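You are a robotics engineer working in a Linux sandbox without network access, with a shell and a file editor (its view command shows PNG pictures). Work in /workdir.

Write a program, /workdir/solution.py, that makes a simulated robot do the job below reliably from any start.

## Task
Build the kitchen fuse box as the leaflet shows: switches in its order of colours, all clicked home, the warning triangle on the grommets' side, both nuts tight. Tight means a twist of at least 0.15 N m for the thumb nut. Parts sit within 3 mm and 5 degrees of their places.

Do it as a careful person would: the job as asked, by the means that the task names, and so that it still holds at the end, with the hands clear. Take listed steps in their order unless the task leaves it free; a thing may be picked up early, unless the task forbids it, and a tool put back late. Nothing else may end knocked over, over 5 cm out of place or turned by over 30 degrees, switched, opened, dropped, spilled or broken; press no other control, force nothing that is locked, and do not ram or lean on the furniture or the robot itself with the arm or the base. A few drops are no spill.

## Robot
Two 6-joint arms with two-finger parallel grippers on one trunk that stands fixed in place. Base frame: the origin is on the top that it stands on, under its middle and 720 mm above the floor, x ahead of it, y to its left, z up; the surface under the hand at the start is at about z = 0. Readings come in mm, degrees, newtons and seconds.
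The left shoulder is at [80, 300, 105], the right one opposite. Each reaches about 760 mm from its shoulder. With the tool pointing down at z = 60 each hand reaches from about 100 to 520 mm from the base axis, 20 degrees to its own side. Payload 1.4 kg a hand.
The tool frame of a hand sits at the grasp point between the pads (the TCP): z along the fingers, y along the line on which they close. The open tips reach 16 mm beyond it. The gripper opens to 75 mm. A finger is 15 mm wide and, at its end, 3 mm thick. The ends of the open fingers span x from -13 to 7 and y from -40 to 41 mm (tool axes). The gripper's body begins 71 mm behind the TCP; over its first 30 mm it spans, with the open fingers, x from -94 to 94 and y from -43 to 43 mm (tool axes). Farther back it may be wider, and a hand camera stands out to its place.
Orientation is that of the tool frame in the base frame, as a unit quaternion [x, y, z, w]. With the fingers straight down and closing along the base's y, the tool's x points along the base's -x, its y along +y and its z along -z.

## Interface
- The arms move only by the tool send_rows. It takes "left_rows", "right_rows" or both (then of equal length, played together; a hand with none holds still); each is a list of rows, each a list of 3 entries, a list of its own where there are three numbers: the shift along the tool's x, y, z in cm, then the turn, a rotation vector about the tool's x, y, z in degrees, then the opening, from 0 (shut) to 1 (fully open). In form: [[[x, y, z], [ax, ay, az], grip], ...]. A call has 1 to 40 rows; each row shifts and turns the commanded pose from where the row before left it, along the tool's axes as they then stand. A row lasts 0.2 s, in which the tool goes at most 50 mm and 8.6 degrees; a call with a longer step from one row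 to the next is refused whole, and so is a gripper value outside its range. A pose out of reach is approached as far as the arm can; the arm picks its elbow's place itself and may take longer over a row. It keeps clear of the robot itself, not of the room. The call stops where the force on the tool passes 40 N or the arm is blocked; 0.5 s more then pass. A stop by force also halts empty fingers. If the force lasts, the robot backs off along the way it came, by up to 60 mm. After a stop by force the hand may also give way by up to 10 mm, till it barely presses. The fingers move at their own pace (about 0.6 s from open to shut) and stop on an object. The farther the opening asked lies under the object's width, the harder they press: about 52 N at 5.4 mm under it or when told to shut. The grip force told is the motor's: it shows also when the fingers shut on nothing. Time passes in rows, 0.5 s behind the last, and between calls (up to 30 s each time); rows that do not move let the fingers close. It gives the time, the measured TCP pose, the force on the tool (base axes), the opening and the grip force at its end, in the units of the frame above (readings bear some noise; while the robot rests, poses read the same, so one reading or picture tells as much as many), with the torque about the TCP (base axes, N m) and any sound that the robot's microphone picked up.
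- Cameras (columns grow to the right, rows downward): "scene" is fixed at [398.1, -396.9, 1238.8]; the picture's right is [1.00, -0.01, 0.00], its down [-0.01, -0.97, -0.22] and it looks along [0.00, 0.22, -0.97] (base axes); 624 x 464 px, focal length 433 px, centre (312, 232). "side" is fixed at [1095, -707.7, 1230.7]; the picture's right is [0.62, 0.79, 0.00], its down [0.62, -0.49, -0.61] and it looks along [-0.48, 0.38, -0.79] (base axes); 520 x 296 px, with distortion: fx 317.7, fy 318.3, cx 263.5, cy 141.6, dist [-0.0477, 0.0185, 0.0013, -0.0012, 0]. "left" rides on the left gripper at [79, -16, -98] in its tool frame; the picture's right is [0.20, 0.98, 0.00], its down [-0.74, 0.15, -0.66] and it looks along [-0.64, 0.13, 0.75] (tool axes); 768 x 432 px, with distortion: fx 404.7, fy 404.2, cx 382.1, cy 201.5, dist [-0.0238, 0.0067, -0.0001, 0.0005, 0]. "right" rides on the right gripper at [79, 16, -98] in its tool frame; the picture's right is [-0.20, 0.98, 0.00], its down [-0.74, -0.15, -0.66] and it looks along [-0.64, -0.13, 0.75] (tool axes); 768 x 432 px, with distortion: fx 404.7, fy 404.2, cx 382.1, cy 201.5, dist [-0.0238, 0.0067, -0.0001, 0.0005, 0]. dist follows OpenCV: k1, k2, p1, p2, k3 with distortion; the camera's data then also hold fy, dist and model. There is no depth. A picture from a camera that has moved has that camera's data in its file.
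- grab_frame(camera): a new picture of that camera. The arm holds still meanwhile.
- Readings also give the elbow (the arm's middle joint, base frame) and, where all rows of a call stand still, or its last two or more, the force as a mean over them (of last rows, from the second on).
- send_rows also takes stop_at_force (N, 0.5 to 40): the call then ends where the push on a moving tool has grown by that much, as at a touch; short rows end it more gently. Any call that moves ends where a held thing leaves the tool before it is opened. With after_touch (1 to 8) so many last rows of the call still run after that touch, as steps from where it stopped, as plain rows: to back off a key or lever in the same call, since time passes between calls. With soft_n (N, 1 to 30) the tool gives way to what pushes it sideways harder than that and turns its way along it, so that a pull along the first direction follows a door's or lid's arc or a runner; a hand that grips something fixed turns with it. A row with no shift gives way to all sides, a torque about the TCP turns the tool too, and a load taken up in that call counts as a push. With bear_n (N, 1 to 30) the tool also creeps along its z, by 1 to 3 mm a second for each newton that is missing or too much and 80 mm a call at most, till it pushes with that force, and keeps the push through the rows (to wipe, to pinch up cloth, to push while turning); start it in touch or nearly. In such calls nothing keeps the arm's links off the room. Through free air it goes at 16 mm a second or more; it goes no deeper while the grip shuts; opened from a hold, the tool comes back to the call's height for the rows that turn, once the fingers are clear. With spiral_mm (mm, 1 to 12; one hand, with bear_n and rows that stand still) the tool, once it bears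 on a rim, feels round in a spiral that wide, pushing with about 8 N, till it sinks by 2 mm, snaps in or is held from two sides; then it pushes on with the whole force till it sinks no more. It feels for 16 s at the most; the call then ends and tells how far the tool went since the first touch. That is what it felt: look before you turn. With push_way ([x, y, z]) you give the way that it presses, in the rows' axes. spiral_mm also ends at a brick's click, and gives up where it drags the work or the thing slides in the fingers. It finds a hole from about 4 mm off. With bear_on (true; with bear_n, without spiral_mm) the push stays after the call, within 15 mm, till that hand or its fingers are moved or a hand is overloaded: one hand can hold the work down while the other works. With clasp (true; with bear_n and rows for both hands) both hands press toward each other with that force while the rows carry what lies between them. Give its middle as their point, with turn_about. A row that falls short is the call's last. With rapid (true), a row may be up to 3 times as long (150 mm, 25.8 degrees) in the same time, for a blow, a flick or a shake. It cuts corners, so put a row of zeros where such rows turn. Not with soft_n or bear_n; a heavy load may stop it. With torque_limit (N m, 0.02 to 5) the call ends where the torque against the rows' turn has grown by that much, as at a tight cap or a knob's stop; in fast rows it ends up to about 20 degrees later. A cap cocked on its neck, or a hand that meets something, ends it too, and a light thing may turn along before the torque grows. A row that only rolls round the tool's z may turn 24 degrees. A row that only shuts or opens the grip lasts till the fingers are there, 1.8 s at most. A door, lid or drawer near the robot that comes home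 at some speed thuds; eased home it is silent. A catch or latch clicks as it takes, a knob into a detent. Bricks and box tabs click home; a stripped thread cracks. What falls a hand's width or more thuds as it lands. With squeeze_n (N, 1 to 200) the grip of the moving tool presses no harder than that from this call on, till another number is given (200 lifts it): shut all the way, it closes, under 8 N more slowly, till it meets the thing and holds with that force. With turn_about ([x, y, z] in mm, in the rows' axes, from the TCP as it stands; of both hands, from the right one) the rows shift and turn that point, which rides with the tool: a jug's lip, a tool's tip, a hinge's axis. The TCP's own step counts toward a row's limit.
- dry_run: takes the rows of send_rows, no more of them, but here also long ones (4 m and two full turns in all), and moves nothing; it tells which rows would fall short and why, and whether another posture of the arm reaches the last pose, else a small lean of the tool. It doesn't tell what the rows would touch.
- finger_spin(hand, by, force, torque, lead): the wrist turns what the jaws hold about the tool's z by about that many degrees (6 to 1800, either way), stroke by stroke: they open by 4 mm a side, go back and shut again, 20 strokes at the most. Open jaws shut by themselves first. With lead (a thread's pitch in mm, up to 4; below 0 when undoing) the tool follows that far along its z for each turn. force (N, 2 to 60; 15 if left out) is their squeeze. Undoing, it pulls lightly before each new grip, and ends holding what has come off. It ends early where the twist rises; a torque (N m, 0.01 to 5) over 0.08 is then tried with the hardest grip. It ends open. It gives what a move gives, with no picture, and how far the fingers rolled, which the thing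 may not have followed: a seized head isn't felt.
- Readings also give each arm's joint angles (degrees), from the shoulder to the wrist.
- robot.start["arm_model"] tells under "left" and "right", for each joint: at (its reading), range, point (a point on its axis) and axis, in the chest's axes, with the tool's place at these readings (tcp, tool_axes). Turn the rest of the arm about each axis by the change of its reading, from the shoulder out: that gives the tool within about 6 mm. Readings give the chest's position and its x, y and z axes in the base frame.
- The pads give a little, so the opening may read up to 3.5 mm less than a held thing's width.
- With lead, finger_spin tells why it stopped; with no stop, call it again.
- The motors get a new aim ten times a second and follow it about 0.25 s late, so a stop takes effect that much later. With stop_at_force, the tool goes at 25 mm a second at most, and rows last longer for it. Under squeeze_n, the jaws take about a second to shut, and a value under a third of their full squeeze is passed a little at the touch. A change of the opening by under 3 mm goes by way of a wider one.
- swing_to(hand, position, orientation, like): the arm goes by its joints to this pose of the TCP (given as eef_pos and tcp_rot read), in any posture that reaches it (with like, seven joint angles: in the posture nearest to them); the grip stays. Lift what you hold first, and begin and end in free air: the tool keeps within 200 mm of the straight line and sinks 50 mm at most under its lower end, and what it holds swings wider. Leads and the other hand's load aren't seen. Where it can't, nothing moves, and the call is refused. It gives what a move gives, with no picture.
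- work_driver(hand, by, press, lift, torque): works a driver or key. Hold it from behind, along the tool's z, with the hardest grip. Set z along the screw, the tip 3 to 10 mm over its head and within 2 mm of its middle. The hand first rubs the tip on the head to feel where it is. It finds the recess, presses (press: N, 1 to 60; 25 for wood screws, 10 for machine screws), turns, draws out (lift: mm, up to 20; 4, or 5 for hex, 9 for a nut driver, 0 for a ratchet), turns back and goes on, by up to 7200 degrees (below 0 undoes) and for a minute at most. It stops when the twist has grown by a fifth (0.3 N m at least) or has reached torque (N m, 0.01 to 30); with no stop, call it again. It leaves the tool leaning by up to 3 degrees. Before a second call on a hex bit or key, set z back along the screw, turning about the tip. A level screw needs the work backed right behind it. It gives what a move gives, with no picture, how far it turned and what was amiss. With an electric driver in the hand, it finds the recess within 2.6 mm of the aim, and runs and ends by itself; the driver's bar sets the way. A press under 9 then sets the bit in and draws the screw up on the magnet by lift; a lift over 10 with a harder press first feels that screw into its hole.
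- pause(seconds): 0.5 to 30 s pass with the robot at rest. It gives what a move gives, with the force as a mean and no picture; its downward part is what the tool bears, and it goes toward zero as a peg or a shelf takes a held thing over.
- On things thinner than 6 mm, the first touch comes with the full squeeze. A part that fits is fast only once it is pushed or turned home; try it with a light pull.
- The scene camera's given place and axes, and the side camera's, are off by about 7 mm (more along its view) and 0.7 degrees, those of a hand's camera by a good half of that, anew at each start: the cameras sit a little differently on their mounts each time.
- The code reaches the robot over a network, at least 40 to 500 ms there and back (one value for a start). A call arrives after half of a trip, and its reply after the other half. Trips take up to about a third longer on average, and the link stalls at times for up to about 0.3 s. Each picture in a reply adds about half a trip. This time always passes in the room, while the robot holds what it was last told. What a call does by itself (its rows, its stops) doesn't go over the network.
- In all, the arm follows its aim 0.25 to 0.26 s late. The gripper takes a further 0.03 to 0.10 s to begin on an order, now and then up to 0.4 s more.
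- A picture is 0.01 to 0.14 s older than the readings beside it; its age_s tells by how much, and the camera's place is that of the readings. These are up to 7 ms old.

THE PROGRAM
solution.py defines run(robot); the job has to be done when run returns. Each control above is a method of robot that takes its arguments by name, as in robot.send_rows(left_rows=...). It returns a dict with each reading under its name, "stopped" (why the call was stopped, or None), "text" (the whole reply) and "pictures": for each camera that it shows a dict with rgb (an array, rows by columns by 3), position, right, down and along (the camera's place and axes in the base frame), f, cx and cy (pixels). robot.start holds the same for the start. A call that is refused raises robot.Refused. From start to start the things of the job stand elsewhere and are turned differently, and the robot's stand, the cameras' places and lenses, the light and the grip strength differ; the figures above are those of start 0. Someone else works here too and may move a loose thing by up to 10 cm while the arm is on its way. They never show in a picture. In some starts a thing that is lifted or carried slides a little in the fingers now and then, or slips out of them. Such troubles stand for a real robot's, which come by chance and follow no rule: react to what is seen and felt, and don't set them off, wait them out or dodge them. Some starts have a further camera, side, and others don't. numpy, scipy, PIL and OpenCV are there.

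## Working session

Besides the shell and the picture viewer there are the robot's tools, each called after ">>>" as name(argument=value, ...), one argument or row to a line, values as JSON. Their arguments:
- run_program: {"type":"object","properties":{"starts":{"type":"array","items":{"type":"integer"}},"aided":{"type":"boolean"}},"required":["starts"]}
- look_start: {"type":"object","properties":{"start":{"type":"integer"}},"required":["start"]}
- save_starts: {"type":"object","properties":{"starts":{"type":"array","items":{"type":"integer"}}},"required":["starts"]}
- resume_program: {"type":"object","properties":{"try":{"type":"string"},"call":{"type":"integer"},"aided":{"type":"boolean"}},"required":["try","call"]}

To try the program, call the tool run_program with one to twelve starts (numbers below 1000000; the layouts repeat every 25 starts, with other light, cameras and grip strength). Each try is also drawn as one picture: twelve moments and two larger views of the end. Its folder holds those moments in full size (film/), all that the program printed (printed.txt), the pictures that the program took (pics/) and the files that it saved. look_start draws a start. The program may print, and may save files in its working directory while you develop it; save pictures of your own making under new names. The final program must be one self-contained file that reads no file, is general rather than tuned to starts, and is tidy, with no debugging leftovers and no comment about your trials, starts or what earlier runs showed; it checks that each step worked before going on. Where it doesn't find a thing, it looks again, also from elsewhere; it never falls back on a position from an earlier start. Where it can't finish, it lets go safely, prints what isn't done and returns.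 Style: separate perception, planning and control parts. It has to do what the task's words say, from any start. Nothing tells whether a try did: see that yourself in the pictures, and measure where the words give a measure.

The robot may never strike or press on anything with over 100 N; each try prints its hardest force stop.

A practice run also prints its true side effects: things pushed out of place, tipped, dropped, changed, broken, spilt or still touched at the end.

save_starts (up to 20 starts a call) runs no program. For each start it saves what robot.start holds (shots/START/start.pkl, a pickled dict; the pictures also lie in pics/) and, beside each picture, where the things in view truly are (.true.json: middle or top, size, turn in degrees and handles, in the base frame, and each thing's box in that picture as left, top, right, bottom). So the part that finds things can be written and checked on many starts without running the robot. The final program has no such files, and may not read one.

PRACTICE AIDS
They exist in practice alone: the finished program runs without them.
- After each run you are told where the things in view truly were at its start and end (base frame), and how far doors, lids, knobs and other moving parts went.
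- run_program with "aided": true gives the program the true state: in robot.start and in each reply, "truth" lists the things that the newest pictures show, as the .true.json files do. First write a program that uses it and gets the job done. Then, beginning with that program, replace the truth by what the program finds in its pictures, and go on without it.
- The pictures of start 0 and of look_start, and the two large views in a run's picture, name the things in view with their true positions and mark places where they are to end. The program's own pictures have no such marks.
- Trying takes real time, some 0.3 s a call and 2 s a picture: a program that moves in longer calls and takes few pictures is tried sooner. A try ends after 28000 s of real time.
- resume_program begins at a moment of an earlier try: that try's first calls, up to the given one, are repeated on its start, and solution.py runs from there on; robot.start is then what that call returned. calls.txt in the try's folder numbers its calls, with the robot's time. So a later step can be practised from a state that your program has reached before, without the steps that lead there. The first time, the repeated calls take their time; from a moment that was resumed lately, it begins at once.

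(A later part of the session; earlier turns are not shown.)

```bash
cd /workdir; cat src/50_arm.py src/40_world.py src/46_looking.py
```

```text
# ======================================================================================================
# Control: one arm
# ======================================================================================================


class Trouble(Exception):
    """A step did not go as planned."""


class Friction:
    """Learns how far each joint's aim has to lead it, by direction and load."""

    def __init__(self):
        self.factors = np.array([[0, -0.1, -0.1, -0.05, 0, 0], [0.6, 1.05, 1.05, 1.15, 1.15, 0.95],
                                 [0, -0.045, 0, 0, 0, 0], [0, 0.14, 0.1, 0.2, 0, 0]]).T
        self.covariance = np.tile(np.diag([0.08, 0.25, 0.03, 0.04]) ** 2, (6, 1, 1))

    @staticmethod
    def features(directions, weight):
        load = weight - [0, 4.2, 5.2, 0.2, 0, 0]
        return np.stack([np.ones(6), directions, load, directions * load], 1)

    def lead(self, directions, weight):
        return (self.features(directions, weight) * self.factors).sum(1)

    def learn(self, directions, weight, lags):
        self.covariance += np.diag([0.01, 0.015, 0, 0]) ** 2
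        for joint, features in enumerate(self.features(directions, weight)):
            if directions[joint]:
                link = self.covariance[joint] @ features
                gain = link / (features @ link + 0.18 ** 2)
                self.factors[joint] += gain * np.clip(lags[joint] - features @ self.factors[joint], -0.6, 0.6)
                self.covariance[joint] -= np.outer(gain, link)


class Arm:
    """Moves one arm by its joints, making up for their friction and their softness."""

    STIFFNESS = np.array([80.0, 80.0, 80.0, 10.0, 10.0, 10.0])
    JUMP = np.array([0.09, 0.17, 0.17, 0.14, 0.12, 0.15])

    def __init__(self, robot, hand):
        self.robot, self.hand, self.side, self.model = robot, hand, hand.side, hand.model
        self.grip = 1.0
        self.friction = Friction()
        self.reply, self.heard, self.aim = robot.start, '', None
        self.regain_aim()

    def read(self, reply):
        """Takes in a reply's readings; the tool's position refines the rounded joint angles."""
        self.reply = reply
        self.heard += reply.get('heard') or ''
        joints = np.array(reply[self.side + '_joint angles'])[self.model.USED]
        tool = self.model.forward(joints)
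        jacobian = tool[:3, :3] @ self.model.jacobian(joints)[:3]
        miss = np.array(reply[self.side + '_eef_pos']) - tool[:3, 3]
        self.hand.moved_to(joints + jacobian.T @ np.linalg.solve(jacobian @ jacobian.T + 6 * np.eye(3), miss))
        self.hand.opening = reply[self.side + '_grip_width']

    def rows(self, postures, start):
        """Rows that take the commanded pose through the postures."""
        rows = []
        for pose in self.model.forward(np.clip(postures, *(self.model.limits + [0.7, -0.7]).T)):
            count = int(max(gap(start, pose)[0] / 48, gap(start, pose)[1] / 8.4)) + 1
            for remaining in range(count, 0, -1):
                step = to_twist(inverse(start) @ pose) / remaining
                rows.append([(step[:3] / 10).tolist(), np.degrees(step[3:]).tolist(), float(self.grip)])
                start = start @ from_twist(step)
        return rows

    def send(self, postures):
        rows = self.rows(postures, self.aim)
        for first in range(0, len(rows), 40):
            batch = rows[first:first + 40]
            reply = self.robot.send_rows(**{self.side + '_rows': batch})
            for move, rotation, _ in batch:
                self.aim = self.aim @ from_twist(np.r_[np.array(move) * 10, np.radians(rotation)])
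            self.read(reply)
            if reply['stopped'] or 'out of reach' in reply['text']:
                self.regain_aim()
                raise Trouble(reply['stopped'] or 'the arm fell short')

    def regain_aim(self):
        """Gives the arm a known aim where it stands; rows only tell changes, so their small losses add up."""
        aim = self.model.forward(self.hand.joints + self.lead(self.hand.joints))
        try:
            self.read(self.robot.swing_to(hand=self.side, position=aim[:3, 3].tolist(), like=self.reply[self.side + '_joint angles'],
                                          orientation=Rotation.from_matrix(aim[:3, :3]).as_quat().tolist()))
        except self.robot.Refused:
            pass
        self.aim = aim

    def lead(self, joints, directions=0.0):
        return self.friction.lead(np.zeros(6) + directions, self.model.weight(joints))

    def follow(self, postures, learn=True):
        """Goes through the postures and comes to rest at the last, with no pull left on the joints."""
        path = np.vstack([self.hand.joints, postures])
        directions = np.clip(np.diff(path, axis=0) / 0.03, -1, 1)
        aims = [joints + self.lead(joints, way) for joints, way in zip(path[1:], directions)]
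        first = path[0] + self.lead(path[0], 0.8 * directions[0])
        self.send([first] + aims + [aims[-1]] * 3 + [path[-1] + self.lead(path[-1])])
        if learn:
            run = path[-1] - path[max(0, len(path) - 5)]
            sure = (np.abs(run) > 0.5) & (run * directions[-1] >= np.abs(run))
            self.friction.learn(np.where(sure, directions[-1], 0), self.model.weight(path[-1]), aims[-1] - self.hand.joints)

    def straight(self, pose, step=6.0, learn=True):
        """Moves the tool along a straight line to where it truly has the pose."""
        distance, angle = gap(self.hand.pose, pose)
        postures = [leaned(self.hand, stage, 15, 1.5) for stage in between(self.hand.pose, pose, int(max(distance, 3 * angle) / step) + 1)]
        if any(posture is None for posture in postures):
            raise Trouble('the pose is out of reach')
        self.follow(postures, learn)

    def settle(self, pose, point, tolerance, tries=10):
        """Nudges the tool to a pose with as few joints as will do, since each moves in small jumps.

        What counts is the error at a point of the tool's frame; the tolerance is a twist in the room's axes.
        """
        subsets, stuck = np.array(list(itertools.product([False, True], repeat=6))[1:]), np.zeros(6)
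        for attempt in range(tries + 1):
            here = self.hand.pose @ shift(*point)
            scale = np.kron(np.eye(2), here[:3, :3]) / tolerance[:, None]
            error = scale @ to_twist(inverse(here) @ pose @ shift(*point))
            if np.abs(error).max() < 1 + 0.05 * attempt or attempt == tries:
                return float(np.abs(error).max())
            jacobian = scale @ adjoint(shift(*np.negative(point))) @ self.model.jacobian(self.hand.joints)
            options = []
            for subset in subsets:
                step = np.zeros(6)
                step[subset] = np.linalg.lstsq(jacobian[:, subset], error, rcond=None)[0]
                step = np.sign(step) * np.maximum(np.abs(step), 1.3 * self.JUMP)
                options.append((((error - jacobian @ step) ** 2).sum() + ((jacobian * self.JUMP * subset) ** 2).sum(), step))
            step = min(options, key=lambda option: option[0])[1]
            start = self.hand.joints
            aim = start + step + self.lead(start, np.sign(step)) + np.where(stuck * step > 0, stuck, 0)
            kick = np.sign(step) * np.maximum(0.45 - np.abs(step), 0)
            self.send([aim + kick, aim, aim, start + step + self.lead(start)])
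            stayed = (self.hand.joints - start) * step < 0.3 * step ** 2
            stuck = np.where(step == 0, stuck, np.clip(stuck + 0.2 * np.sign(step), -0.8, 0.8) * stayed)

    def give(self, joints, force, point):
        """By how much the joints' aims must lie beyond a posture for a point of the tool to push down with a force."""
        force = -force * self.hand.pose_at(joints)[2, :3]
        torques = np.degrees(self.model.jacobian(joints)).T @ np.r_[force, np.cross(point, force)] / 1000
        return np.degrees(torques / self.STIFFNESS)

    def sweep(self, poses, force, point):
        """Rolls through the poses while pushing down; gives the twist against the wrist at the end, in N m."""
        path = np.vstack([self.hand.joints, self.hand.readings_for(poses)])
        directions = np.clip(np.diff(path, axis=0) / 0.1, -1, 1)
        aims = [joints + self.lead(joints, way) + self.give(joints, force, point) for joints, way in zip(path[1:], directions)]
        self.send(aims + [aims[-1]] * 2)
        return float(np.radians(path[-1] - self.hand.joints)[5] * self.STIFFNESS[5])

    def push(self, pose, force, point):
        """Pushes down with a point of the tool, which stands about at the pose; a tremor frees the joints' friction."""
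        joints = self.hand.readings_for(pose)
        aim = joints + self.give(joints, force, point)
        self.send([aim + self.lead(joints, way) for way in (0.7, -0.7, 0.7, -0.7, 0)])

    def relax(self):
        self.send([self.hand.joints + self.lead(self.hand.joints)] * 2)

    def set_grip(self, opening, squeeze=200):
        self.grip = float(np.clip(opening / FULL_OPENING, 0, 1))
        self.read(self.robot.send_rows(**{self.side + '_rows': [[[0, 0, 0], [0, 0, 0], self.grip]]}, squeeze_n=squeeze))

# ======================================================================================================
# Perception: what is where
# ======================================================================================================


def on_table(pose, across, yaw, up=0.2, tilt=0.2):
    """Covariance for a thing that rests on the table at about a pose."""
    return covariance(spreads(across, up, tilt, yaw), inverse(pose) @ shift(*pose[:3, 3]))


class Piece(Link):
    """A thing whose pose is estimated.

    A part of the kit has a kind and a score for how well it has fitted; it is proven once it has been confirmed
    along another ray than the first.
    """

    def __init__(self, belief, shape, pose, spread, kind=None):
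        super().__init__(belief, pose, spread)
        self.shape, self.kind, self.score, self.first_ray, self.proven = shape, kind, 0.0, None, False

    @property
    def middle(self):
        return apply(self.pose, self.shape.middle)

    @property
    def sure(self):
        return self.parent is not None or self.proven and self.score > 1


class World:
    """The estimates of the hands, the box, the parts and what else stands on the table.

    Fences stand for ground that has not been surveyed: they are kept clear of, but hide nothing.
    """

    NOISE = np.diag(spreads(0.1, 0.1, 0.05, 0.05) ** 2)
    SLIP = np.r_[1, 0.15, 1, np.radians([0.5, 2.5, 0.5])]

    def __init__(self, robot, kinds):
        self.robot, self.kinds, self.belief = robot, kinds, Belief()
        self.hands = [Hand(self.belief, robot.start, side) for side in ('left', 'right')]
        self.cameras, self.gains = {hand.side: hand.camera for hand in self.hands}, {}
        self.box, self.parts, self.scenery, self.fences, self.lost_at = None, [], [], [], np.array([300.0, 0, 0])
        plate = Shape([block(both(36), both(100), (0, 20), BLACK), cylinder((0, 0), 26, (20, 120), BLACK)])
        self.fixtures = [rod(np.zeros(3), np.array([0.0, 0, top]), radius) for top, radius in ((900, 21), (85, 40), (40, 53))]
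        self.fixtures += [Thing(plate, shift(*hand.model.base)) for hand in self.hands]

    @property
    def landmarks(self):
        """The box, and what sits in it and is nearly as large."""
        return [self.box] + [part for part in self.parts if part.parent is self.box and part.shape.radius > 0.8 * self.box.shape.radius]

    def things(self, *left_out):
        pieces = [piece for piece in [self.box] + self.parts if piece is not None and piece not in left_out]
        return [Thing(piece.shape, piece.pose) for piece in pieces] + self.scenery + self.fixtures

    def screens(self, *left_out):
        """All that may hide a thing from a hand's camera."""
        return [Thing(hand.shape, hand.pose) for hand in self.hands] + self.things(*left_out)

    def space(self, *left_out):
        return Space(self.things(*left_out) + self.fences)

    def view(self, name):
        """A new view from a camera; one that stands fixed is at first taken to be about where its picture says."""
        view = View(self.robot.grab_frame(camera=name)['pictures'][name], self.gains.get(name))
        if name not in self.cameras:
            self.cameras[name] = Link(self.belief, view.pose, spreads(7, 10, 0.7, 0.7))
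        view.camera = self.cameras[name]
        view.arms = [part for hand in self.hands for part in hand.body]
        view.pose, self.gains[name] = view.camera.pose, view.gains
        return view

    def look(self, hand):
        """A new view from a hand's camera; the fingers in it tell how the camera sits."""
        view = self.view(hand.side)
        terms = carried([(hand.camera, np.eye(6))], inverse(hand.camera.local), -1)
        prior = self.belief.spread(terms) + 4 * self.NOISE
        held = [Thing(part.shape, part.pose) for part in self.parts if part.parent is hand]
        fit = align(view, Thing(hand.shape, hand.pose), held, prior)
        if fit.good:
            self.belief.update(terms, prior, fit)
        view.pose = hand.camera.pose
        return view

    def _prior(self, view, piece):
        """The terms and the covariance of the twist by which a piece may show off its place; its distance shows only by its size."""
        terms = piece.terms() + carried(view.camera.terms(), inverse(view.pose) @ piece.pose, -1)
        depth = np.r_[(apply(inverse(piece.pose), view.pose[:3, 3]) - piece.shape.middle) * 0.22 / piece.shape.radius, 0, 0, 0]
        return terms, self.belief.spread(terms) + self.NOISE + np.outer(depth, depth)

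    def refine(self, view, piece, guess=None):
        """Fits a piece to a view, beginning at a guessed pose if there is one, and takes the fit in if it is good."""
        terms, prior = self._prior(view, piece)
        twist = np.zeros(6) if guess is None else to_twist(inverse(piece.pose) @ guess)
        fit = align(view, Thing(piece.shape, piece.pose), self.screens(piece), prior, twist)
        if fit.good:
            self.belief.update(terms, prior, fit)
            view.pose = view.camera.pose
        return fit

    def track(self, view, part, slack):
        """Refines a part that may have moved by a covariance; it is taken to have done so if that fits clearly better."""
        prior = self._prior(view, part)[1]
        near = align(view, Thing(part.shape, part.pose), self.screens(part), prior)
        if near.score < part.kind.par + 0.2:
            far = align(view, Thing(part.shape, part.pose), self.screens(part), prior + slack)
            if not near.good or far.score > near.score + 0.12:
                self.belief.loosen(part, slack)
        return self.refine(view, part)

    def add(self, kind, pose, doubt, score, ray):
        part = Piece(self.belief, kind.shape, pose, on_table(pose, doubt, doubt), kind)
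        part.score, part.first_ray = score, ray
        self.parts.append(part)
        return part

    def forget(self, part):
        self.lost_at = part.middle
        self.parts.remove(part)
        self.belief.remove(part)

    def loose(self, kind=None):
        """The parts that are neither held nor in their seats, of one kind or of all."""
        return [part for part in self.parts if part.parent is None and kind in (None, part.kind)]

    def missing(self, kinds):
        return [kind for kind in kinds if sum(part.kind is kind for part in self.parts) < kind.count]

    def unsure(self, kinds):
        return [kind for kind in kinds if sum(part.kind is kind and part.sure for part in self.parts) < kind.count]

    def attach(self, part, hand, grasp):
        """The fingers have shut on a part, which centres it and turns it square between them."""
        miss = to_twist(inverse(part.pose @ grasp.pose) @ hand.pose) * [1, 0, 1, 0, 1, 0]
        part.parent, part.local = hand, inverse(grasp.pose @ from_twist(miss))
        self.belief.reset(part, covariance(self.SLIP + [0, 0.2, 0, 0.005, 0, 0.005], inverse(part.local) @ shift(*PAD)))

    def track_held(self, view, part):
        """Refines a held part, which may have slid in the fingers."""
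        slip = covariance(self.SLIP, inverse(part.local) @ shift(*PAD))
        self.belief.loosen(part, slip)
        return self.track(view, part, 16 * slip)

    def put_down(self, part):
        """A held part now rests on the table, in the way that is nearest to its pose."""
        part.local, part.parent = part.kind.laid(part.pose), None
        self.belief.reset(part, on_table(part.local, 3, 4))

    def take_out(self, part):
        """A part in the box is no longer counted as sitting in its seat."""
        part.local, part.parent = part.pose, None
        self.belief.reset(part, spreads(2, 2, 3, 3))

    def put_in(self, part):
        """A held part now sits in the box."""
        part.parent, part.local = self.box, inverse(self.box.pose) @ part.pose
        self.belief.reset(part, spreads(1.2, 1.2, 1, 1))

# ======================================================================================================
# Planning: where to look from
# ======================================================================================================

GAZES = unit([[0, -0.22, 1], [-0.5, -0.2, 1], [0.5, -0.2, 1]])
ATTITUDES = np.array([turn('z', heading) @ turn('y', pitch) @ turn('x', roll) @ DOWN for heading in range(0, 360, 20)
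                      for pitch in range(-60, 49, 12) for roll in (-24, -12, 0, 12, 24)])


def viewpoints(hand, opening, space, things, points, distance, near, used=(), headroom=85):
    """Postures, best first, from which the hand's camera sees the points from about a distance.

    They lie close to a given posture, keep the fingers high and keep the camera off the places that were used.
    """
    attitude, gaze, factors = (a.ravel() for a in np.meshgrid(range(len(ATTITUDES)), range(len(GAZES)), [0.7, 0.85, 1, 1.2, 1.5, 2]))
    cameras = (ATTITUDES @ hand.camera.local)[attitude]
    rays = np.einsum('nij,nj->ni', cameras[:, :3, :3], GAZES[gaze])
    cameras[:, :3, 3] = points.mean(0) - rays * (distance * factors)[:, None]
    tools = cameras @ inverse(hand.camera.local)
    costs = strain(hand, tools, opening) + 4 * np.abs(np.log(factors)) + 1.5 * (gaze > 0) + 5 * (1 + rays[:, 2]) + 9 * np.maximum(rays[:, 2] + 0.75, 0)
    costs += (np.maximum(headroom + 16 - tools[:, 2, 3], 0) / 15) ** 2
    for place in used:
        costs += 8 * np.exp(-(np.linalg.norm(cameras[:, :3, 3] - place, axis=1) / 130) ** 2)
    alive = np.flatnonzero(np.isfinite(costs))
    joints = hand.readings_for(tools[alive])
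    costs = costs[alive] + swept(hand, joints, near) / 130
    order = np.argsort(costs)[:500]
    costs[order] += crowding(space.clearance(tools[alive[order]], hand_hull(opening, 8)) - 10, 18)
    options = []
    for index in sorted(order, key=costs.__getitem__)[:50]:
        if np.isinf(costs[index]) or (options and costs[index] > min(options)[0] + 1.5):
            break
        screens = things + [Thing(hand_shape(opening), tools[alive[index]])] + hand.links(joints[index])
        hidden = 1 - in_sight(hand.lens, cameras[alive[index]], screens, points).mean()
        options.append((costs[index] + 9 * hidden, index))
    return [joints[index] for _, index in sorted(options)]
```

```bash
cd /workdir; cat src/25_kit.py src/35_fitting.py
```

```text
# ======================================================================================================
# The kit: kinds of parts, how they can be held, and their seats in the leaflet's order
# ======================================================================================================

PITCHES = (0, 11, -11, 22, -22, 33, -33, 45, -45, 55, -55, 66, -66, 78, -78, 90, -90,
           102, -102, 114, -114, 125, -125, 135, -135, 147, -147, 158, -158, 169, -169, 180)


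class Grasp:
    """A pose of the tool in a part's frame, with the part's width there and a cost: the lower, the surer.

    A weak grasp lies too far from the part's middle to lift it, but will do to drag it. The way back frees the fingers.
    """

    def __init__(self, pose, width, cost=0.0, weak=False, back=shift(z=-20)):
        self.pose, self.width, self.cost, self.weak, self.back = pose, width, cost, weak, back

    @property
    def slant(self):
        """Degrees between the fingers and the part's own way down."""
        return float(np.degrees(np.arccos(np.clip(-self.pose[2, 2], -1, 1))))

    def opening(self, spare):
        return min(self.width + spare, FULL_OPENING)


def pinches(axis, width, spots, cost=0.0, pitches=PITCHES, weak=False):
    """Grasps that close along an axis with the pads on the spots, from both sides and pitched about that axis."""
    facing = {'x': turn('z', 90), 'y': np.eye(4), 'z': turn('x', 90)}[axis]
    return [Grasp(shift(*spot) @ facing @ turn('z', yaw) @ turn('y', -pitch) @ DOWN @ shift(*-PAD), width, cost, weak)
            for spot in spots for yaw in (0, 180) for pitch in pitches]


class Kind:
    """A kind of part. It may lie on the table turned by any of the tumbles, and looks the same turned by the twins.

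    The key is the colour by which it is spotted, and the par is a score that its fits seldom fall under.
    A kind with a holder stands upright only in that.
    """

    def __init__(self, name, shape, key, par, grasps, tumbles=(), twins=(0,), count=1, holder=None):
        self.name, self.shape, self.key, self.par, self.count, self.holder = name, shape, key, par, count, holder
        self.twins = [turn('z', angle) for angle in twins]
        self.rests = [shift(z=3 if holder else 0) @ self._resting(np.eye(4))] + [self._resting(turn(*tumble)) for tumble in tumbles]
        self.guises = [Shape(shape.solids + holder_shape(-3).solids) if holder else shape] + [shape] * len(tumbles)
        self.steady = self.rests[1:] if holder else self.rests
        self.lies = [rest @ twin for rest in self.rests for twin in self.twins[:2]]
        self._grasps = grasps
        keyed = np.vstack([solid.corners for solid in shape.solids if (solid.colour == key).all()])
        self.key_point, self.key_area = (keyed.min(0) + keyed.max(0)) / 2, np.sort(np.ptp(keyed, axis=0))[1:].prod()
        self.family = 'dark' if max(key) < 100 else 'pale' if min(key) > 170 else 'bright'

    def laid(self, pose):
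        """The pose at rest on the table that is nearest to a pose."""
        rest = max(self.lies, key=lambda rest: rest[2, :3] @ pose[2, :3])
        return planar(*apply(pose, self.shape.middle)[:2], yaw_of(pose @ inverse(rest))) @ rest

    def _resting(self, rotation):
        middle, corners = apply(rotation, self.shape.middle), apply(rotation, self.shape.corners)
        return shift(-middle[0], -middle[1], -corners[:, 2].min()) @ rotation

    def _room(self, pose, opening):
        hull = hand_hull(opening)
        return (self.shape.distance(apply(pose, hull[:, :3])) - hull[:, 3]).min()

    def grasps(self):
        """The grasps, raised a little where they graze the part or the table, that leave enough of both pads on the part."""
        pad = np.array([(x, 0, z) for z in np.arange(15, -6, -1) for x in np.arange(6, np.interp(z, *FINGER.T[:2]), -1)])
        kept = []
        for grasp in self._grasps:
            downward = [rest for rest in self.lies if (rest @ grasp.pose)[2, 2] < -0.38]
            if not downward:
                continue
            pose, hull = grasp.pose, hand_hull(grasp.opening(5))
            for rest in downward:
                height = (apply(rest @ pose, hull[:, :3])[:, 2] - hull[:, 3]).min()
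                if -3.5 < height < 1.5:
                    pose = shift(*rest[2, :3] * (1.5 - height)) @ pose
            raised = (shift(z=rise) @ pose for rise in np.arange(0, 5, 0.7))
            pose = next((higher for higher in raised if self._room(higher, grasp.opening(5)) > 1.4), None)
            if pose is None:
                continue
            area = min((self.shape.distance(apply(pose, pad + [0, y, 0])) < 0).sum() for y in both(grasp.width / 2 - 1))
            if area > (3 if grasp.cost > 1 else 25):
                back = next(shift(z=-z) for z in range(20, 120, 6) if self._room(pose @ shift(z=-z), grasp.width / 2) > 7 or z > 110)
                kept.append(Grasp(pose, grasp.width, grasp.cost + 60 / max(area, 25), grasp.weak, back))
        return kept


class Seat:
    """Where a part of a kind belongs in the box, and the offsets from there by which it comes in, farthest first.

    The part goes home in one of three ways: 'click', 'slide' or 'screw'. The spot is where it may be pressed on.
    A part that stops higher above its seat than the catch has missed its way.
    """

    def __init__(self, kind, pose, entry, way, spot, catch=3.2):
        self.kind, self.pose, self.way, self.spot, self.catch = kind, pose, way, np.array(spot, float), catch
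        self.entry = [shift(*offset) for offset in entry]
        self.part, self.home = None, False

    def miss(self, pose):
        """The twist, in the box's axes, by which a part at a pose in the box is off this seat."""
        twists = [to_twist(shift(*-self.pose[:3, 3]) @ pose @ inverse(twin)) for twin in self.kind.twins]
        return min(twists, key=lambda twist: np.linalg.norm(twist[3:])) * [1, 1, 1, 1, 1, self.way != 'screw']

    def takes(self, pose, across, up, angle):
        """Whether a part at a pose in the box is off this seat by less than these bounds."""
        miss = self.miss(pose)
        return np.linalg.norm(miss[:2]) < across and miss[2] < up and np.degrees(np.linalg.norm(miss[3:])) < angle


def module_grasps(poles, top):
    sideways = pinches('x', 18 * poles - 0.6, [(0, 10, 62), (0, 0, 40)] if top > 60 else [(0, 0, 38)], 0.5, PITCHES[:13])
    return sideways + pinches('z', SHOULDER, [(0, y, SHOULDER / 2) for y in both(34)], 0.8)


def switch_kind(name, colour, poles):
    nose = pinches('y', 45, [(x, 0, z) for x in (0, -2.5, 2.5) for z in (68, 63)], 0, PITCHES[:21])
    return Kind(name, switch_shape(colour, poles), colour, 1.35, nose + module_grasps(poles, NOSE_TOP), [('y', 90), ('y', -90)])


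def surge_base_kind():
    clips = pinches('y', 45.4, [(x, 0, 54) for x in (0, -2.5, 2.5)], 0, PITCHES[:21])
    return Kind('surge protector base', surge_base_shape(), WHITE, 1.45, clips + module_grasps(1, 57), [('y', 90), ('y', -90)])


def bar_kind(name, colour):
    grasps = pinches('y', 14, [(0, 0, 12)]) + pinches('y', 14, [(x, 0, 12) for x in both(20)], 0.7, PITCHES[:9])
    grasps += pinches('x', 60, [(0, 0, 10)], 0.5) + pinches('z', 22.2, [(0, 0, 11.1)], 0.8)
    return Kind(name, bar_shape(colour), colour, 1.15, grasps, [('x', 90), ('x', 180)], (0, 180))


def grommet_kind():
    grasps = pinches('y', 12.9, [(0, 0, 13)]) + pinches('x', 31.8, [(0, 0, 13)], 0.5) + pinches('z', 20.3, [(0, 0, 10.15)], 0.8)
    return Kind('cable grommet', grommet_shape(), BLACK, 1.35, grasps, [('x', 90), ('y', 90)], (0, 180), 2)


def comb_kind():
    grasps = pinches('x', 19.6, [(0, 0, 20.5), (0, 0, 22.5)], 0, PITCHES[:23] + (51, -51, 58, -58))
    grasps += pinches('y', 9.6, [(0, 0, 20.5)], 0, PITCHES[:9]) + pinches('z', 13.5, [(x, 0, 6.75) for x in (-45, -27, 27, 45)], 1.5)
    holder = Kind('comb holder', holder_shape(), SHADOW, 1.35, [], [], (0, 180))
    return Kind('busbar comb', comb_shape(), SLATE, 1.22, grasps, [('x', 90)], (0, 180), holder=holder)


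def cartridge_kind():
    grasps = pinches('y', 38, [(x, 0, z) for x in (0, -2, 2) for z in (21, 19)], 0, PITCHES[:7])
    grasps += pinches('y', 38, [(0, 0, 15)]) + pinches('x', 17, [(0, 0, 15)], 0.5) + pinches('z', 24, [(0, 0, 12)], 0.8)
    return Kind('surge cartridge', cartridge_shape(), TEAL, 1.4, grasps, [('y', 90), ('x', 90), ('x', 180)], (0, 180))


def cover_kind():
    grasps = [grasp for x in (0, -25, 25, -50, 50) for grasp in pinches('y', 54.4, [(x, 0, 60)], (x / 30) ** 2, PITCHES[:11])]
    grasps += pinches('x', 3.4, [(x, 0, 60) for x in both(91.9)], 0, PITCHES[:11], True)
    grasps += pinches('y', 54.4, [(x, 0, 60) for x in both(84)], 0, PITCHES[:11], True)
    return Kind('fuse box cover', cover_shape(), YELLOW, 1.35, grasps)


def nut_kind():
    grasps = [Grasp(turn('z', angle) @ grasp.pose, grasp.width)
              for angle in range(0, 180, 20) for grasp in pinches('y', 24, [(0, 0, 11)], 0, PITCHES[:11])]
    return Kind('thumb nut', nut_shape(), BLACK, 1.35, grasps, [], range(0, 360, 20), 2)


def window_kind():
    grasps = pinches('y', 10.2, [(0, 0, 13)], 0, PITCHES[:11]) + pinches('x', 38.4, [(0, 0, 13)], 0.5, PITCHES[:11])
    grasps += pinches('y', 54.2, [(x, 0, 6) for x in both(70)], 0, PITCHES[:11], True)
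    return Kind('clear window', window_shape(), GREY, 1.6, grasps, [], (0, 180))


def leaflet_seats():
    """The seats of all parts, in the order of the leaflet's steps."""
    bars = bar_kind('blue neutral bar', DEEP_BLUE), bar_kind('green earth bar', DEEP_GREEN)
    seats = [Seat(kind, shift(*pocket, FLOOR + 1), [(0, 0, 22), (0, 0, 10)], 'click', (0, 0, 22.2)) for kind, pocket in zip(bars, POCKETS)]
    grommet, nut = grommet_kind(), nut_kind()
    seats += [Seat(grommet, shift(*notch, FLOOR + 1), [(0, 0, 34), (0, 0, 25)], 'slide', (0, 0, 20.3)) for notch in NOTCHES]
    row = [switch_kind('red main switch', RED, 2), surge_base_kind(), switch_kind('black leakage switch', BLACK, 2)]
    row += [switch_kind(name + ' breaker', colour, 1) for name, colour in
            (('purple', PURPLE), ('blue', BLUE), ('yellow', YELLOW), ('orange', ORANGE), ('green', GREEN))]
    for kind, x in zip(row, (-72, -45, -18, 9, 27, 45, 63, 81)):
        entry = [(10, 0, 39), (0, 0, 32)] if x > 70 else [(10, 0, 31 if x > 60 else 21), (0, 0, 9)]
        seats.append(Seat(kind, shift(x, 0, RAIL), entry, 'click', (0, 0, SHOULDER) if kind is row[1] else (0, 10, NOSE_TOP)))
    seats.append(Seat(comb_kind(), shift(36, SOCKET_Y, RAIL + SHOULDER - 8.8), [(0, -6, 24), (0, 0, 13)], 'slide', (0, 0, 25.6)))
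    seats.append(Seat(cartridge_kind(), shift(-45, 0, RAIL + SHOULDER), [(0, 0, 38), (0, 0, 28)], 'click', (0, 0, 24), 7.5))
    seats.append(Seat(cover_kind(), shift(z=WALL_TOP), [(0, 0, 72), (0, 0, 22)], 'slide', (0, -42, COVER_TOP)))
    seats += [Seat(nut, shift(*stud, WALL_TOP + COVER_TOP), [(0, 0, 22), (0, 0, 16)], 'screw', (0, 0, NUT_HEIGHT), 9) for stud in STUDS]
    seats.append(Seat(window_kind(), shift(z=WALL_TOP + COLLAR_TOP - 4.5), [(0, 0, 18), (0, 0, 9)], 'click', (0, 0, 17.5)))
    return seats

# ======================================================================================================
# Perception: fitting shapes to pictures
# ======================================================================================================


class Fit:
    """A thing's pose as a picture shows it: the twist from the expected pose, and how sure that is."""

    def __init__(self, twist, information, support, cover, size):
        self.twist, self.information, self.support, self.cover, self.size = twist, information, support, cover, size

    @property
    def score(self):
        return self.support + self.cover

    @property
    def good(self):
        return self.size >= 20 and self.support > 0.27 and self.cover > 0.5 and self.score > 0.93

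    def __repr__(self):
        return f'edges {self.support:.2f} of {self.size}, colours {self.cover:.2f}'


NO_FIT = Fit(np.zeros(6), np.zeros((6, 6)), 0.0, 0.0, 0)


def pixel_grid(view, thing, count):
    """About so many pixel places, in rows and columns, over where a thing shows."""
    pixels = view.project(apply(thing.pose, thing.shape.corners))
    low = np.clip(pixels.min(0), 2, view.size - 5)
    high = np.clip(pixels.max(0), low + 1, view.size - 3)
    step = max(1.0, np.sqrt(np.prod(high - low) / count))
    return np.stack(np.meshgrid(np.arange(low[0], high[0], step), np.arange(low[1], high[1], step)), -1)


def colour_cover(view, thing, others):
    """Share of the thing's visible faces that show its colours, small faces counting for more."""
    grid = pixel_grid(view, thing, 1500)
    _, colour, normal, owner = cast([thing] + others, view.pose[:3, 3], view.rays(grid))
    own = owner == 0
    if own.sum() < 10:
        return 0.0
    seen = tone(view.sample(grid)).reshape(-1, 3)[own]
    misfit = colour_misfit(seen, tone(shaded(colour[own], normal[own])))
    agrees = np.exp(-(misfit / 10) ** 2) * np.where(colour_misfit(seen, tone(WOOD)) + 1 < misfit, 0.2, 1)
    labels = np.unique(colour[own], axis=0, return_inverse=True)[1]
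    weights = np.bincount(labels)[labels] ** -0.5
    return float(weights @ agrees / weights.sum())


def preference(view, thing, rival, others):
    """How much better a thing suits the picture than a rival does, from -1 to 1, where their colours differ."""
    grid = pixel_grid(view, thing, 6000)
    seen, rays = tone(view.sample(grid)).reshape(-1, 3), view.rays(grid)
    first, second = (cast([candidate] + others, view.pose[:3, 3], rays) for candidate in (thing, rival))
    differ = np.abs(first[1] - second[1]).max(1) > 40
    misfits = [np.minimum(colour_misfit(seen[differ], tone(shaded(colour[differ], normal[differ]))), 4) for _, colour, normal, _ in (first, second)]
    return float((misfits[1] - misfits[0]).sum() / 4 / (differ.sum() + 20))


def descend(view, outline, relative, twist, stiffness, spreads):
    """Gauss-Newton steps toward the edges in the picture, held back by a prior on the twist."""
    worth = 40 / (40 + len(outline)) / 0.5 ** 2
    for spread in spreads:
        pose = relative @ from_twist(twist)
        way, trust = outline.match(outline.misses(view, pose), spread)
        slopes = outline.slopes(view, pose)
        weighted = slopes * (trust * worth / spread ** 2)[:, None]
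        information = weighted.T @ slopes
        twist = twist + np.linalg.solve(information + stiffness, weighted.T @ way - stiffness @ twist)
    return twist, information


def align(view, thing, others, prior, guess=np.zeros(6), within=14.0):
    """Fits a thing to a picture. The prior is the covariance of its twist; within bounds the search round the guess, in pixels."""
    relative = inverse(view.pose) @ thing.pose
    stiffness = np.linalg.inv(prior)
    guessed = Thing(thing.shape, thing.pose @ from_twist(guess))
    outline = Outline(view, guessed, others, 4, 120)
    if len(outline) < 10:
        return NO_FIT
    slopes = outline.slopes(view, relative)
    search = np.linalg.inv(stiffness + slopes.T @ slopes / len(outline) / within ** 2)
    blur = float(np.sqrt(np.mean(((slopes @ search) * slopes).sum(1))))
    twist = guess
    if blur > 0.8:
        outline = Outline(view, guessed, others, min(3 * blur + 4, 36), 150)
        slopes = outline.slopes(view, relative)
        coarse = float(np.clip(blur / 3, 1.2, 3))
        kernel = np.exp(-0.5 * ((outline.offsets[:, None] - np.arange(-outline.reach, outline.reach + 1)[:, None]) / coarse) ** 2)
        table = np.minimum((outline.fit[:, None] * kernel).max(2), 0.5) * outline.weight[:, None]
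        table[:, [0, -1]] = 0
        draws = np.random.default_rng(0).normal(size=(3000, 6)) * np.linspace(0, 1.5, 3000)[:, None]
        twists = draws @ np.linalg.cholesky(search).T
        misses = twists @ slopes.T
        cells = np.clip(np.rint(misses).astype(int) + outline.reach, 0, 2 * outline.reach)
        scores = table[np.arange(len(outline)), cells].sum(1) / outline.weight.sum() - 0.001 * (draws ** 2).sum(1)
        results = []
        for _ in range(5):
            best = scores.argmax()
            scores[np.sqrt(((misses - misses[best]) ** 2).mean(1)) < coarse] = -1
            twist = descend(view, outline, relative, guess + twists[best], stiffness, coarse * np.array([1.3, 1, 1, 0.7]))[0]
            twist = descend(view, outline, relative, twist, stiffness, (1.2, 1))[0]
            support = outline.support(outline.misses(view, relative @ from_twist(twist)))
            results.append((support - 0.004 * twist @ stiffness @ twist, twist))
        twist = max(results, key=lambda result: result[0])[1]
    outline = Outline(view, Thing(thing.shape, thing.pose @ from_twist(twist)), others, 5)
    if len(outline) < 10:
        return NO_FIT
    twist, information = descend(view, outline, relative, twist, stiffness, (1.6, 1.2, 1, 1))
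    support = outline.support(outline.misses(view, relative @ from_twist(twist)))
    cover = colour_cover(view, Thing(thing.shape, thing.pose @ from_twist(twist)), others)
    return Fit(twist, information, support, cover, len(outline))


def spreads(across, up, tilt, yaw):
    """Standard deviations of a twist, from mm and degrees."""
    return np.r_[across, across, up, np.radians([tilt, tilt, yaw])]


def covariance(spread, axes=np.eye(4)):
    """Covariance of a twist in a thing's frame, from standard deviations about a pose that is given in that frame."""
    return adjoint(axes) @ np.diag(np.square(spread)) @ adjoint(axes).T


class Belief:
    """Joint uncertainty of all estimates: a Kalman filter over blocks of six numbers.

    Each block has an owner with a method correct(change) that holds the estimate itself.
    """

    def __init__(self):
        self.covariance = np.zeros((0, 0))
        self.slots = {}

    def reset(self, owner, spread):
        """Makes the owner's error independent of all others."""
        if owner not in self.slots:
            self.slots[owner] = slice(len(self.covariance), len(self.covariance) + 6)
            self.covariance = np.pad(self.covariance, (0, 6))
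        self.fade(owner, np.zeros(6))
        self.loosen(owner, spread)

    def remove(self, owner):
        self.covariance = np.delete(np.delete(self.covariance, self.slots[owner], 0), self.slots.pop(owner), 1)
        self.slots = {other: slice(6 * index, 6 * index + 6) for index, other in enumerate(self.slots)}

    def fade(self, owner, factors):
        slot = self.slots[owner]
        self.covariance[slot] *= factors[:, None]
        self.covariance[:, slot] *= factors

    def loosen(self, owner, spread):
        """Adds a covariance matrix, or independent standard deviations."""
        slot = self.slots[owner]
        self.covariance[slot, slot] += spread if np.ndim(spread) == 2 else np.diag(np.square(spread))

    def matrix(self, terms):
        result = np.zeros((6, len(self.covariance)))
        for owner, factor in terms:
            result[:, self.slots[owner]] += factor
        return result

    def spread(self, terms):
        """Covariance of a sum of (owner, matrix) terms."""
        matrix = self.matrix(terms)
        return matrix @ self.covariance @ matrix.T

    def rewrite(self, owner, terms):
        """Makes the owner's error the given sum of errors, as when a part changes hands."""
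        change = np.eye(len(self.covariance))
        change[self.slots[owner]] = self.matrix(terms)
        self.covariance = change @ self.covariance @ change.T

    def update(self, terms, prior, fit):
        """Takes in a fit of the twist that the terms describe."""
        link = self.covariance @ self.matrix(terms).T
        change = link @ np.linalg.solve(prior, fit.twist)
        self.covariance -= link @ fit.information @ np.linalg.solve(np.eye(6) + prior @ fit.information, link.T)
        self.covariance = (self.covariance + self.covariance.T) / 2
        for owner, slot in self.slots.items():
            owner.correct(change[slot])


class Numbers:
    """Six estimated numbers."""

    def __init__(self, belief, spread, value=0.0):
        self.value = np.zeros(6) + value
        belief.reset(self, np.array(spread, float))

    def correct(self, change):
        self.value += change


class Link:
    """An estimated pose, relative to the room, to a hand or to another link."""

    def __init__(self, belief, local, spread, parent=None):
        self.local, self.parent = local, parent
        belief.reset(self, spread)

    def correct(self, change):
        self.local = self.local @ from_twist(change)

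    @property
    def pose(self):
        return self.local if self.parent is None else self.parent.pose @ self.local

    def terms(self):
        """The error of the pose, as a twist in its own frame, in terms of the estimates' errors."""
        inherited = [] if self.parent is None else carried(self.parent.terms(), self.local)
        return inherited + [(self, np.eye(6))]


def carried(terms, relative, sign=1):
    """The same twist, in a frame that lies at a relative pose."""
    return [(owner, sign * adjoint(inverse(relative)) @ factor) for owner, factor in terms]


class Hand:
    """Where a tool truly is, given its arm's joint readings and what the pictures have taught."""

    SLACK = np.array([0.08, 0.08, 0.1, 0.15, 0.15, 0.15])

    def __init__(self, belief, start, side):
        self.belief, self.side = belief, side
        self.model = Kinematics(start, side)
        self.joints = self.model.home.copy()
        self.opening = start[side + '_grip_width']
        self.offset = Numbers(belief, [1.5, 1.5, 2, 2.5, 2.5, 3])
        self.sag = Numbers(belief, [0.001, 0.03, 0.04, 0.08, 0.15, 0.001], [0, 0.045, 0.04, 0.26, 0.25, 0])
        self.play = Numbers(belief, [0.001, 0.1, 0.001, 0.08, 0.08, 0.001], [0, 0.1, 0, 0.17, 0.17, 0])
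        self.slack = Numbers(belief, self.SLACK)
        # The readings are about right at the start, whatever the joints' offsets: the arm's frame is shifted to suit.
        self.base = Link(belief, np.eye(4), covariance(np.r_[4, 4, 5, np.radians([0.25, 1.0, 0.01])], shift(*self.model.base)))
        cancelling = np.vstack([-self.model.tool[:3, :3] @ self.model.jacobian(self.joints)[:3], np.zeros((3, 6))])
        belief.rewrite(self.base, [(self.base, np.eye(6)), (self.offset, cancelling)])
        self.link_shapes = [rod(*self.model.points[index:index + 2], 55).shape for index in (1, 2)]
        self.lens = View(start['pictures'][side])
        self.camera = Link(belief, inverse(self.model.tool) @ self.lens.pose, spreads(2.5, 3, 0.4, 0.4), self)

    def error(self, joints):
        """True angles less readings; for an array of postures, with the sag of the present one."""
        weight = self.model.weight(joints if np.ndim(joints) == 1 else self.joints)
        return self.offset.value + self.slack.value + self.sag.value * weight + self.play.value * np.tanh(weight / 0.1)

    def pose_at(self, joints):
        return self.base.pose @ self.model.forward(joints + self.error(joints))

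    @property
    def pose(self):
        return self.pose_at(self.joints)

    @property
    def shape(self):
        return hand_shape(round(self.opening, 1))

    def links(self, joints):
        """Rough shapes of the upper arm and the forearm in a posture."""
        points = apply(self.base.pose, self.model.chain(joints + self.error(joints))[1])
        return [Thing(shape, along(*points[index:index + 2])) for index, shape in enumerate(self.link_shapes, 1)]

    @property
    def body(self):
        """Rough shapes of the whole arm."""
        joint, camera, palm = self.model.chain(self.joints + self.error(self.joints))[1][3], self.camera.pose[:3, 3], apply(self.pose, [-44, 0, -110])
        wrist = [rod(apply(self.base.pose, joint), palm, 60), rod(palm, camera + 0.2 * (camera - palm), 28)]
        return self.links(self.joints) + wrist + [Thing(self.shape, self.pose)]

    def terms(self):
        jacobian, weight = self.model.jacobian(self.joints + self.error(self.joints)), self.model.weight(self.joints)
        own = [(self.offset, jacobian), (self.slack, jacobian), (self.sag, jacobian * weight), (self.play, jacobian * np.tanh(weight / 0.1))]
        return own + carried(self.base.terms(), inverse(self.base.pose) @ self.pose)

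    def readings_for(self, pose):
        """The joint readings at which the tool truly has a pose, or each of an array of poses."""
        joints = self.model.solve(inverse(self.base.pose) @ pose)
        return joints - self.error(joints - self.offset.value)

    def moved_to(self, joints):
        """Takes in new readings; the farther a joint has turned, the less its slack is known."""
        kept = np.exp(-np.abs(joints - self.joints) / 12)
        self.slack.value *= kept
        self.belief.fade(self.slack, kept)
        self.belief.loosen(self.slack, self.SLACK * np.sqrt(1 - kept ** 2))
        self.joints = joints
```

```bash
cd /workdir; cat dev/t.sh; grep -n "===\|^Trying\|Stopped" runs/029_start20/trace.txt | cut -c1-200; cat runs/029_start20/printed.txt | tail -20 | cut -c1-400; ls runs/029_start20 | head -40
```

```text
#!/bin/bash
# t.sh RUN FROM TO [width]
sed -n "/$2/,/$3/p" /workdir/runs/$1/trace.txt | sed 's/  */ /g; s/edges //; s/colours //; s/est-true/ET/; s/ tilt 0$//; s/\[ /[/g; s/(right hand): the torque.*//; s/send_rows {} //; s/\[0. 0. 1.\]/up/; s/ t=[0-9]*//' | cut -c1-${4:-150}
84:[146 t=461] === seat 0 blue neutral bar wall 1223 robot 321
101:[173 t=526] === seat 1 green earth bar wall 1330 robot 378
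128:[217 t=614] === seat 2 cable grommet wall 1455 robot 452
145:[242 t=669] === seat 3 cable grommet wall 1554 robot 499
158:Trying again, as the cable grommet is not seen in the fingers.
201:Trying again, as the cable grommet does not go in.
244:Trying again, as the cable grommet does not go in.
259:Trying again, as the cable grommet is not seen in the fingers.
280:[479 t=1184] === seat 4 red main switch wall 2449 robot 1012
320:[552 t=1382] === seat 5 surge protector base wall 2744 robot 1185
336:Trying again, as the fingers missed the surge protector base.
343:Trying again, as stopped in row 3 (right hand): the force on the tool passed its limit at 40 N (the readings are from after the stop); the commanded pose is now the measured one.
353:Trying again, as the surge protector base has slid too far in the fingers.
379:[657 t=1656] === seat 6 black leakage switch wall 3145 robot 1403
405:[705 t=1811] === seat 7 purple breaker wall 3429 robot 1515
422:[738 t=1893] === seat 8 blue breaker wall 3559 robot 1586
439:[764 t=1961] === seat 9 yellow breaker wall 3658 robot 1644
458:Trying again, as stopped in row 16 (left hand): the held thing left the tool; the commanded pose is now the measured one.
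485:Trying again, as the yellow breaker is not to be found.
511:Trying again, as the yellow breaker is not to be found.
557:[1042 t=2740] === seat 10 orange breaker wall 4549 robot 2245
574:[1068 t=2800] === seat 11 green breaker wall 4616 robot 2298
588:Trying again, as the green breaker is not seen where it was.
594:Trying again, as the green breaker is not seen where it was.
597:Trying again, as the green breaker is not seen where it was.
602:Trying again, as the green breaker is not seen where it was.
631:Trying again, as the green breaker is not seen where it was.
663:Trying again, as the green breaker is not seen where it was.
686:Trying again, as the green breaker is not to be found.
725:Trying again, as the green breaker is not to be found.
751:Trying again, as the arm fell short.
754:Trying again, as the arm fell short.
757:Trying again, as the arm fell short.
760:Trying again, as the arm fell short.
763:Trying again, as the arm fell short.
764:Stopped, as the green breaker could not be fitted.
done 11 retries 23|Not done: green breaker, busbar comb, surge cartridge, fuse box cover, thumb nut, thumb nut, clear window.|[1386 t=4972] wall 8394 robot 3519|
calls.txt
ck_0_146.bin
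ck_10_1042.bin
ck_11_1068.bin
ck_1_173.bin
ck_2_217.bin
ck_3_242.bin
ck_4_479.bin
ck_5_552.bin
ck_6_657.bin
ck_7_705.bin
ck_8_738.bin
ck_9_764.bin
film
film.png
log.pkl
pics
printed.txt
solution.py
trace.txt
```

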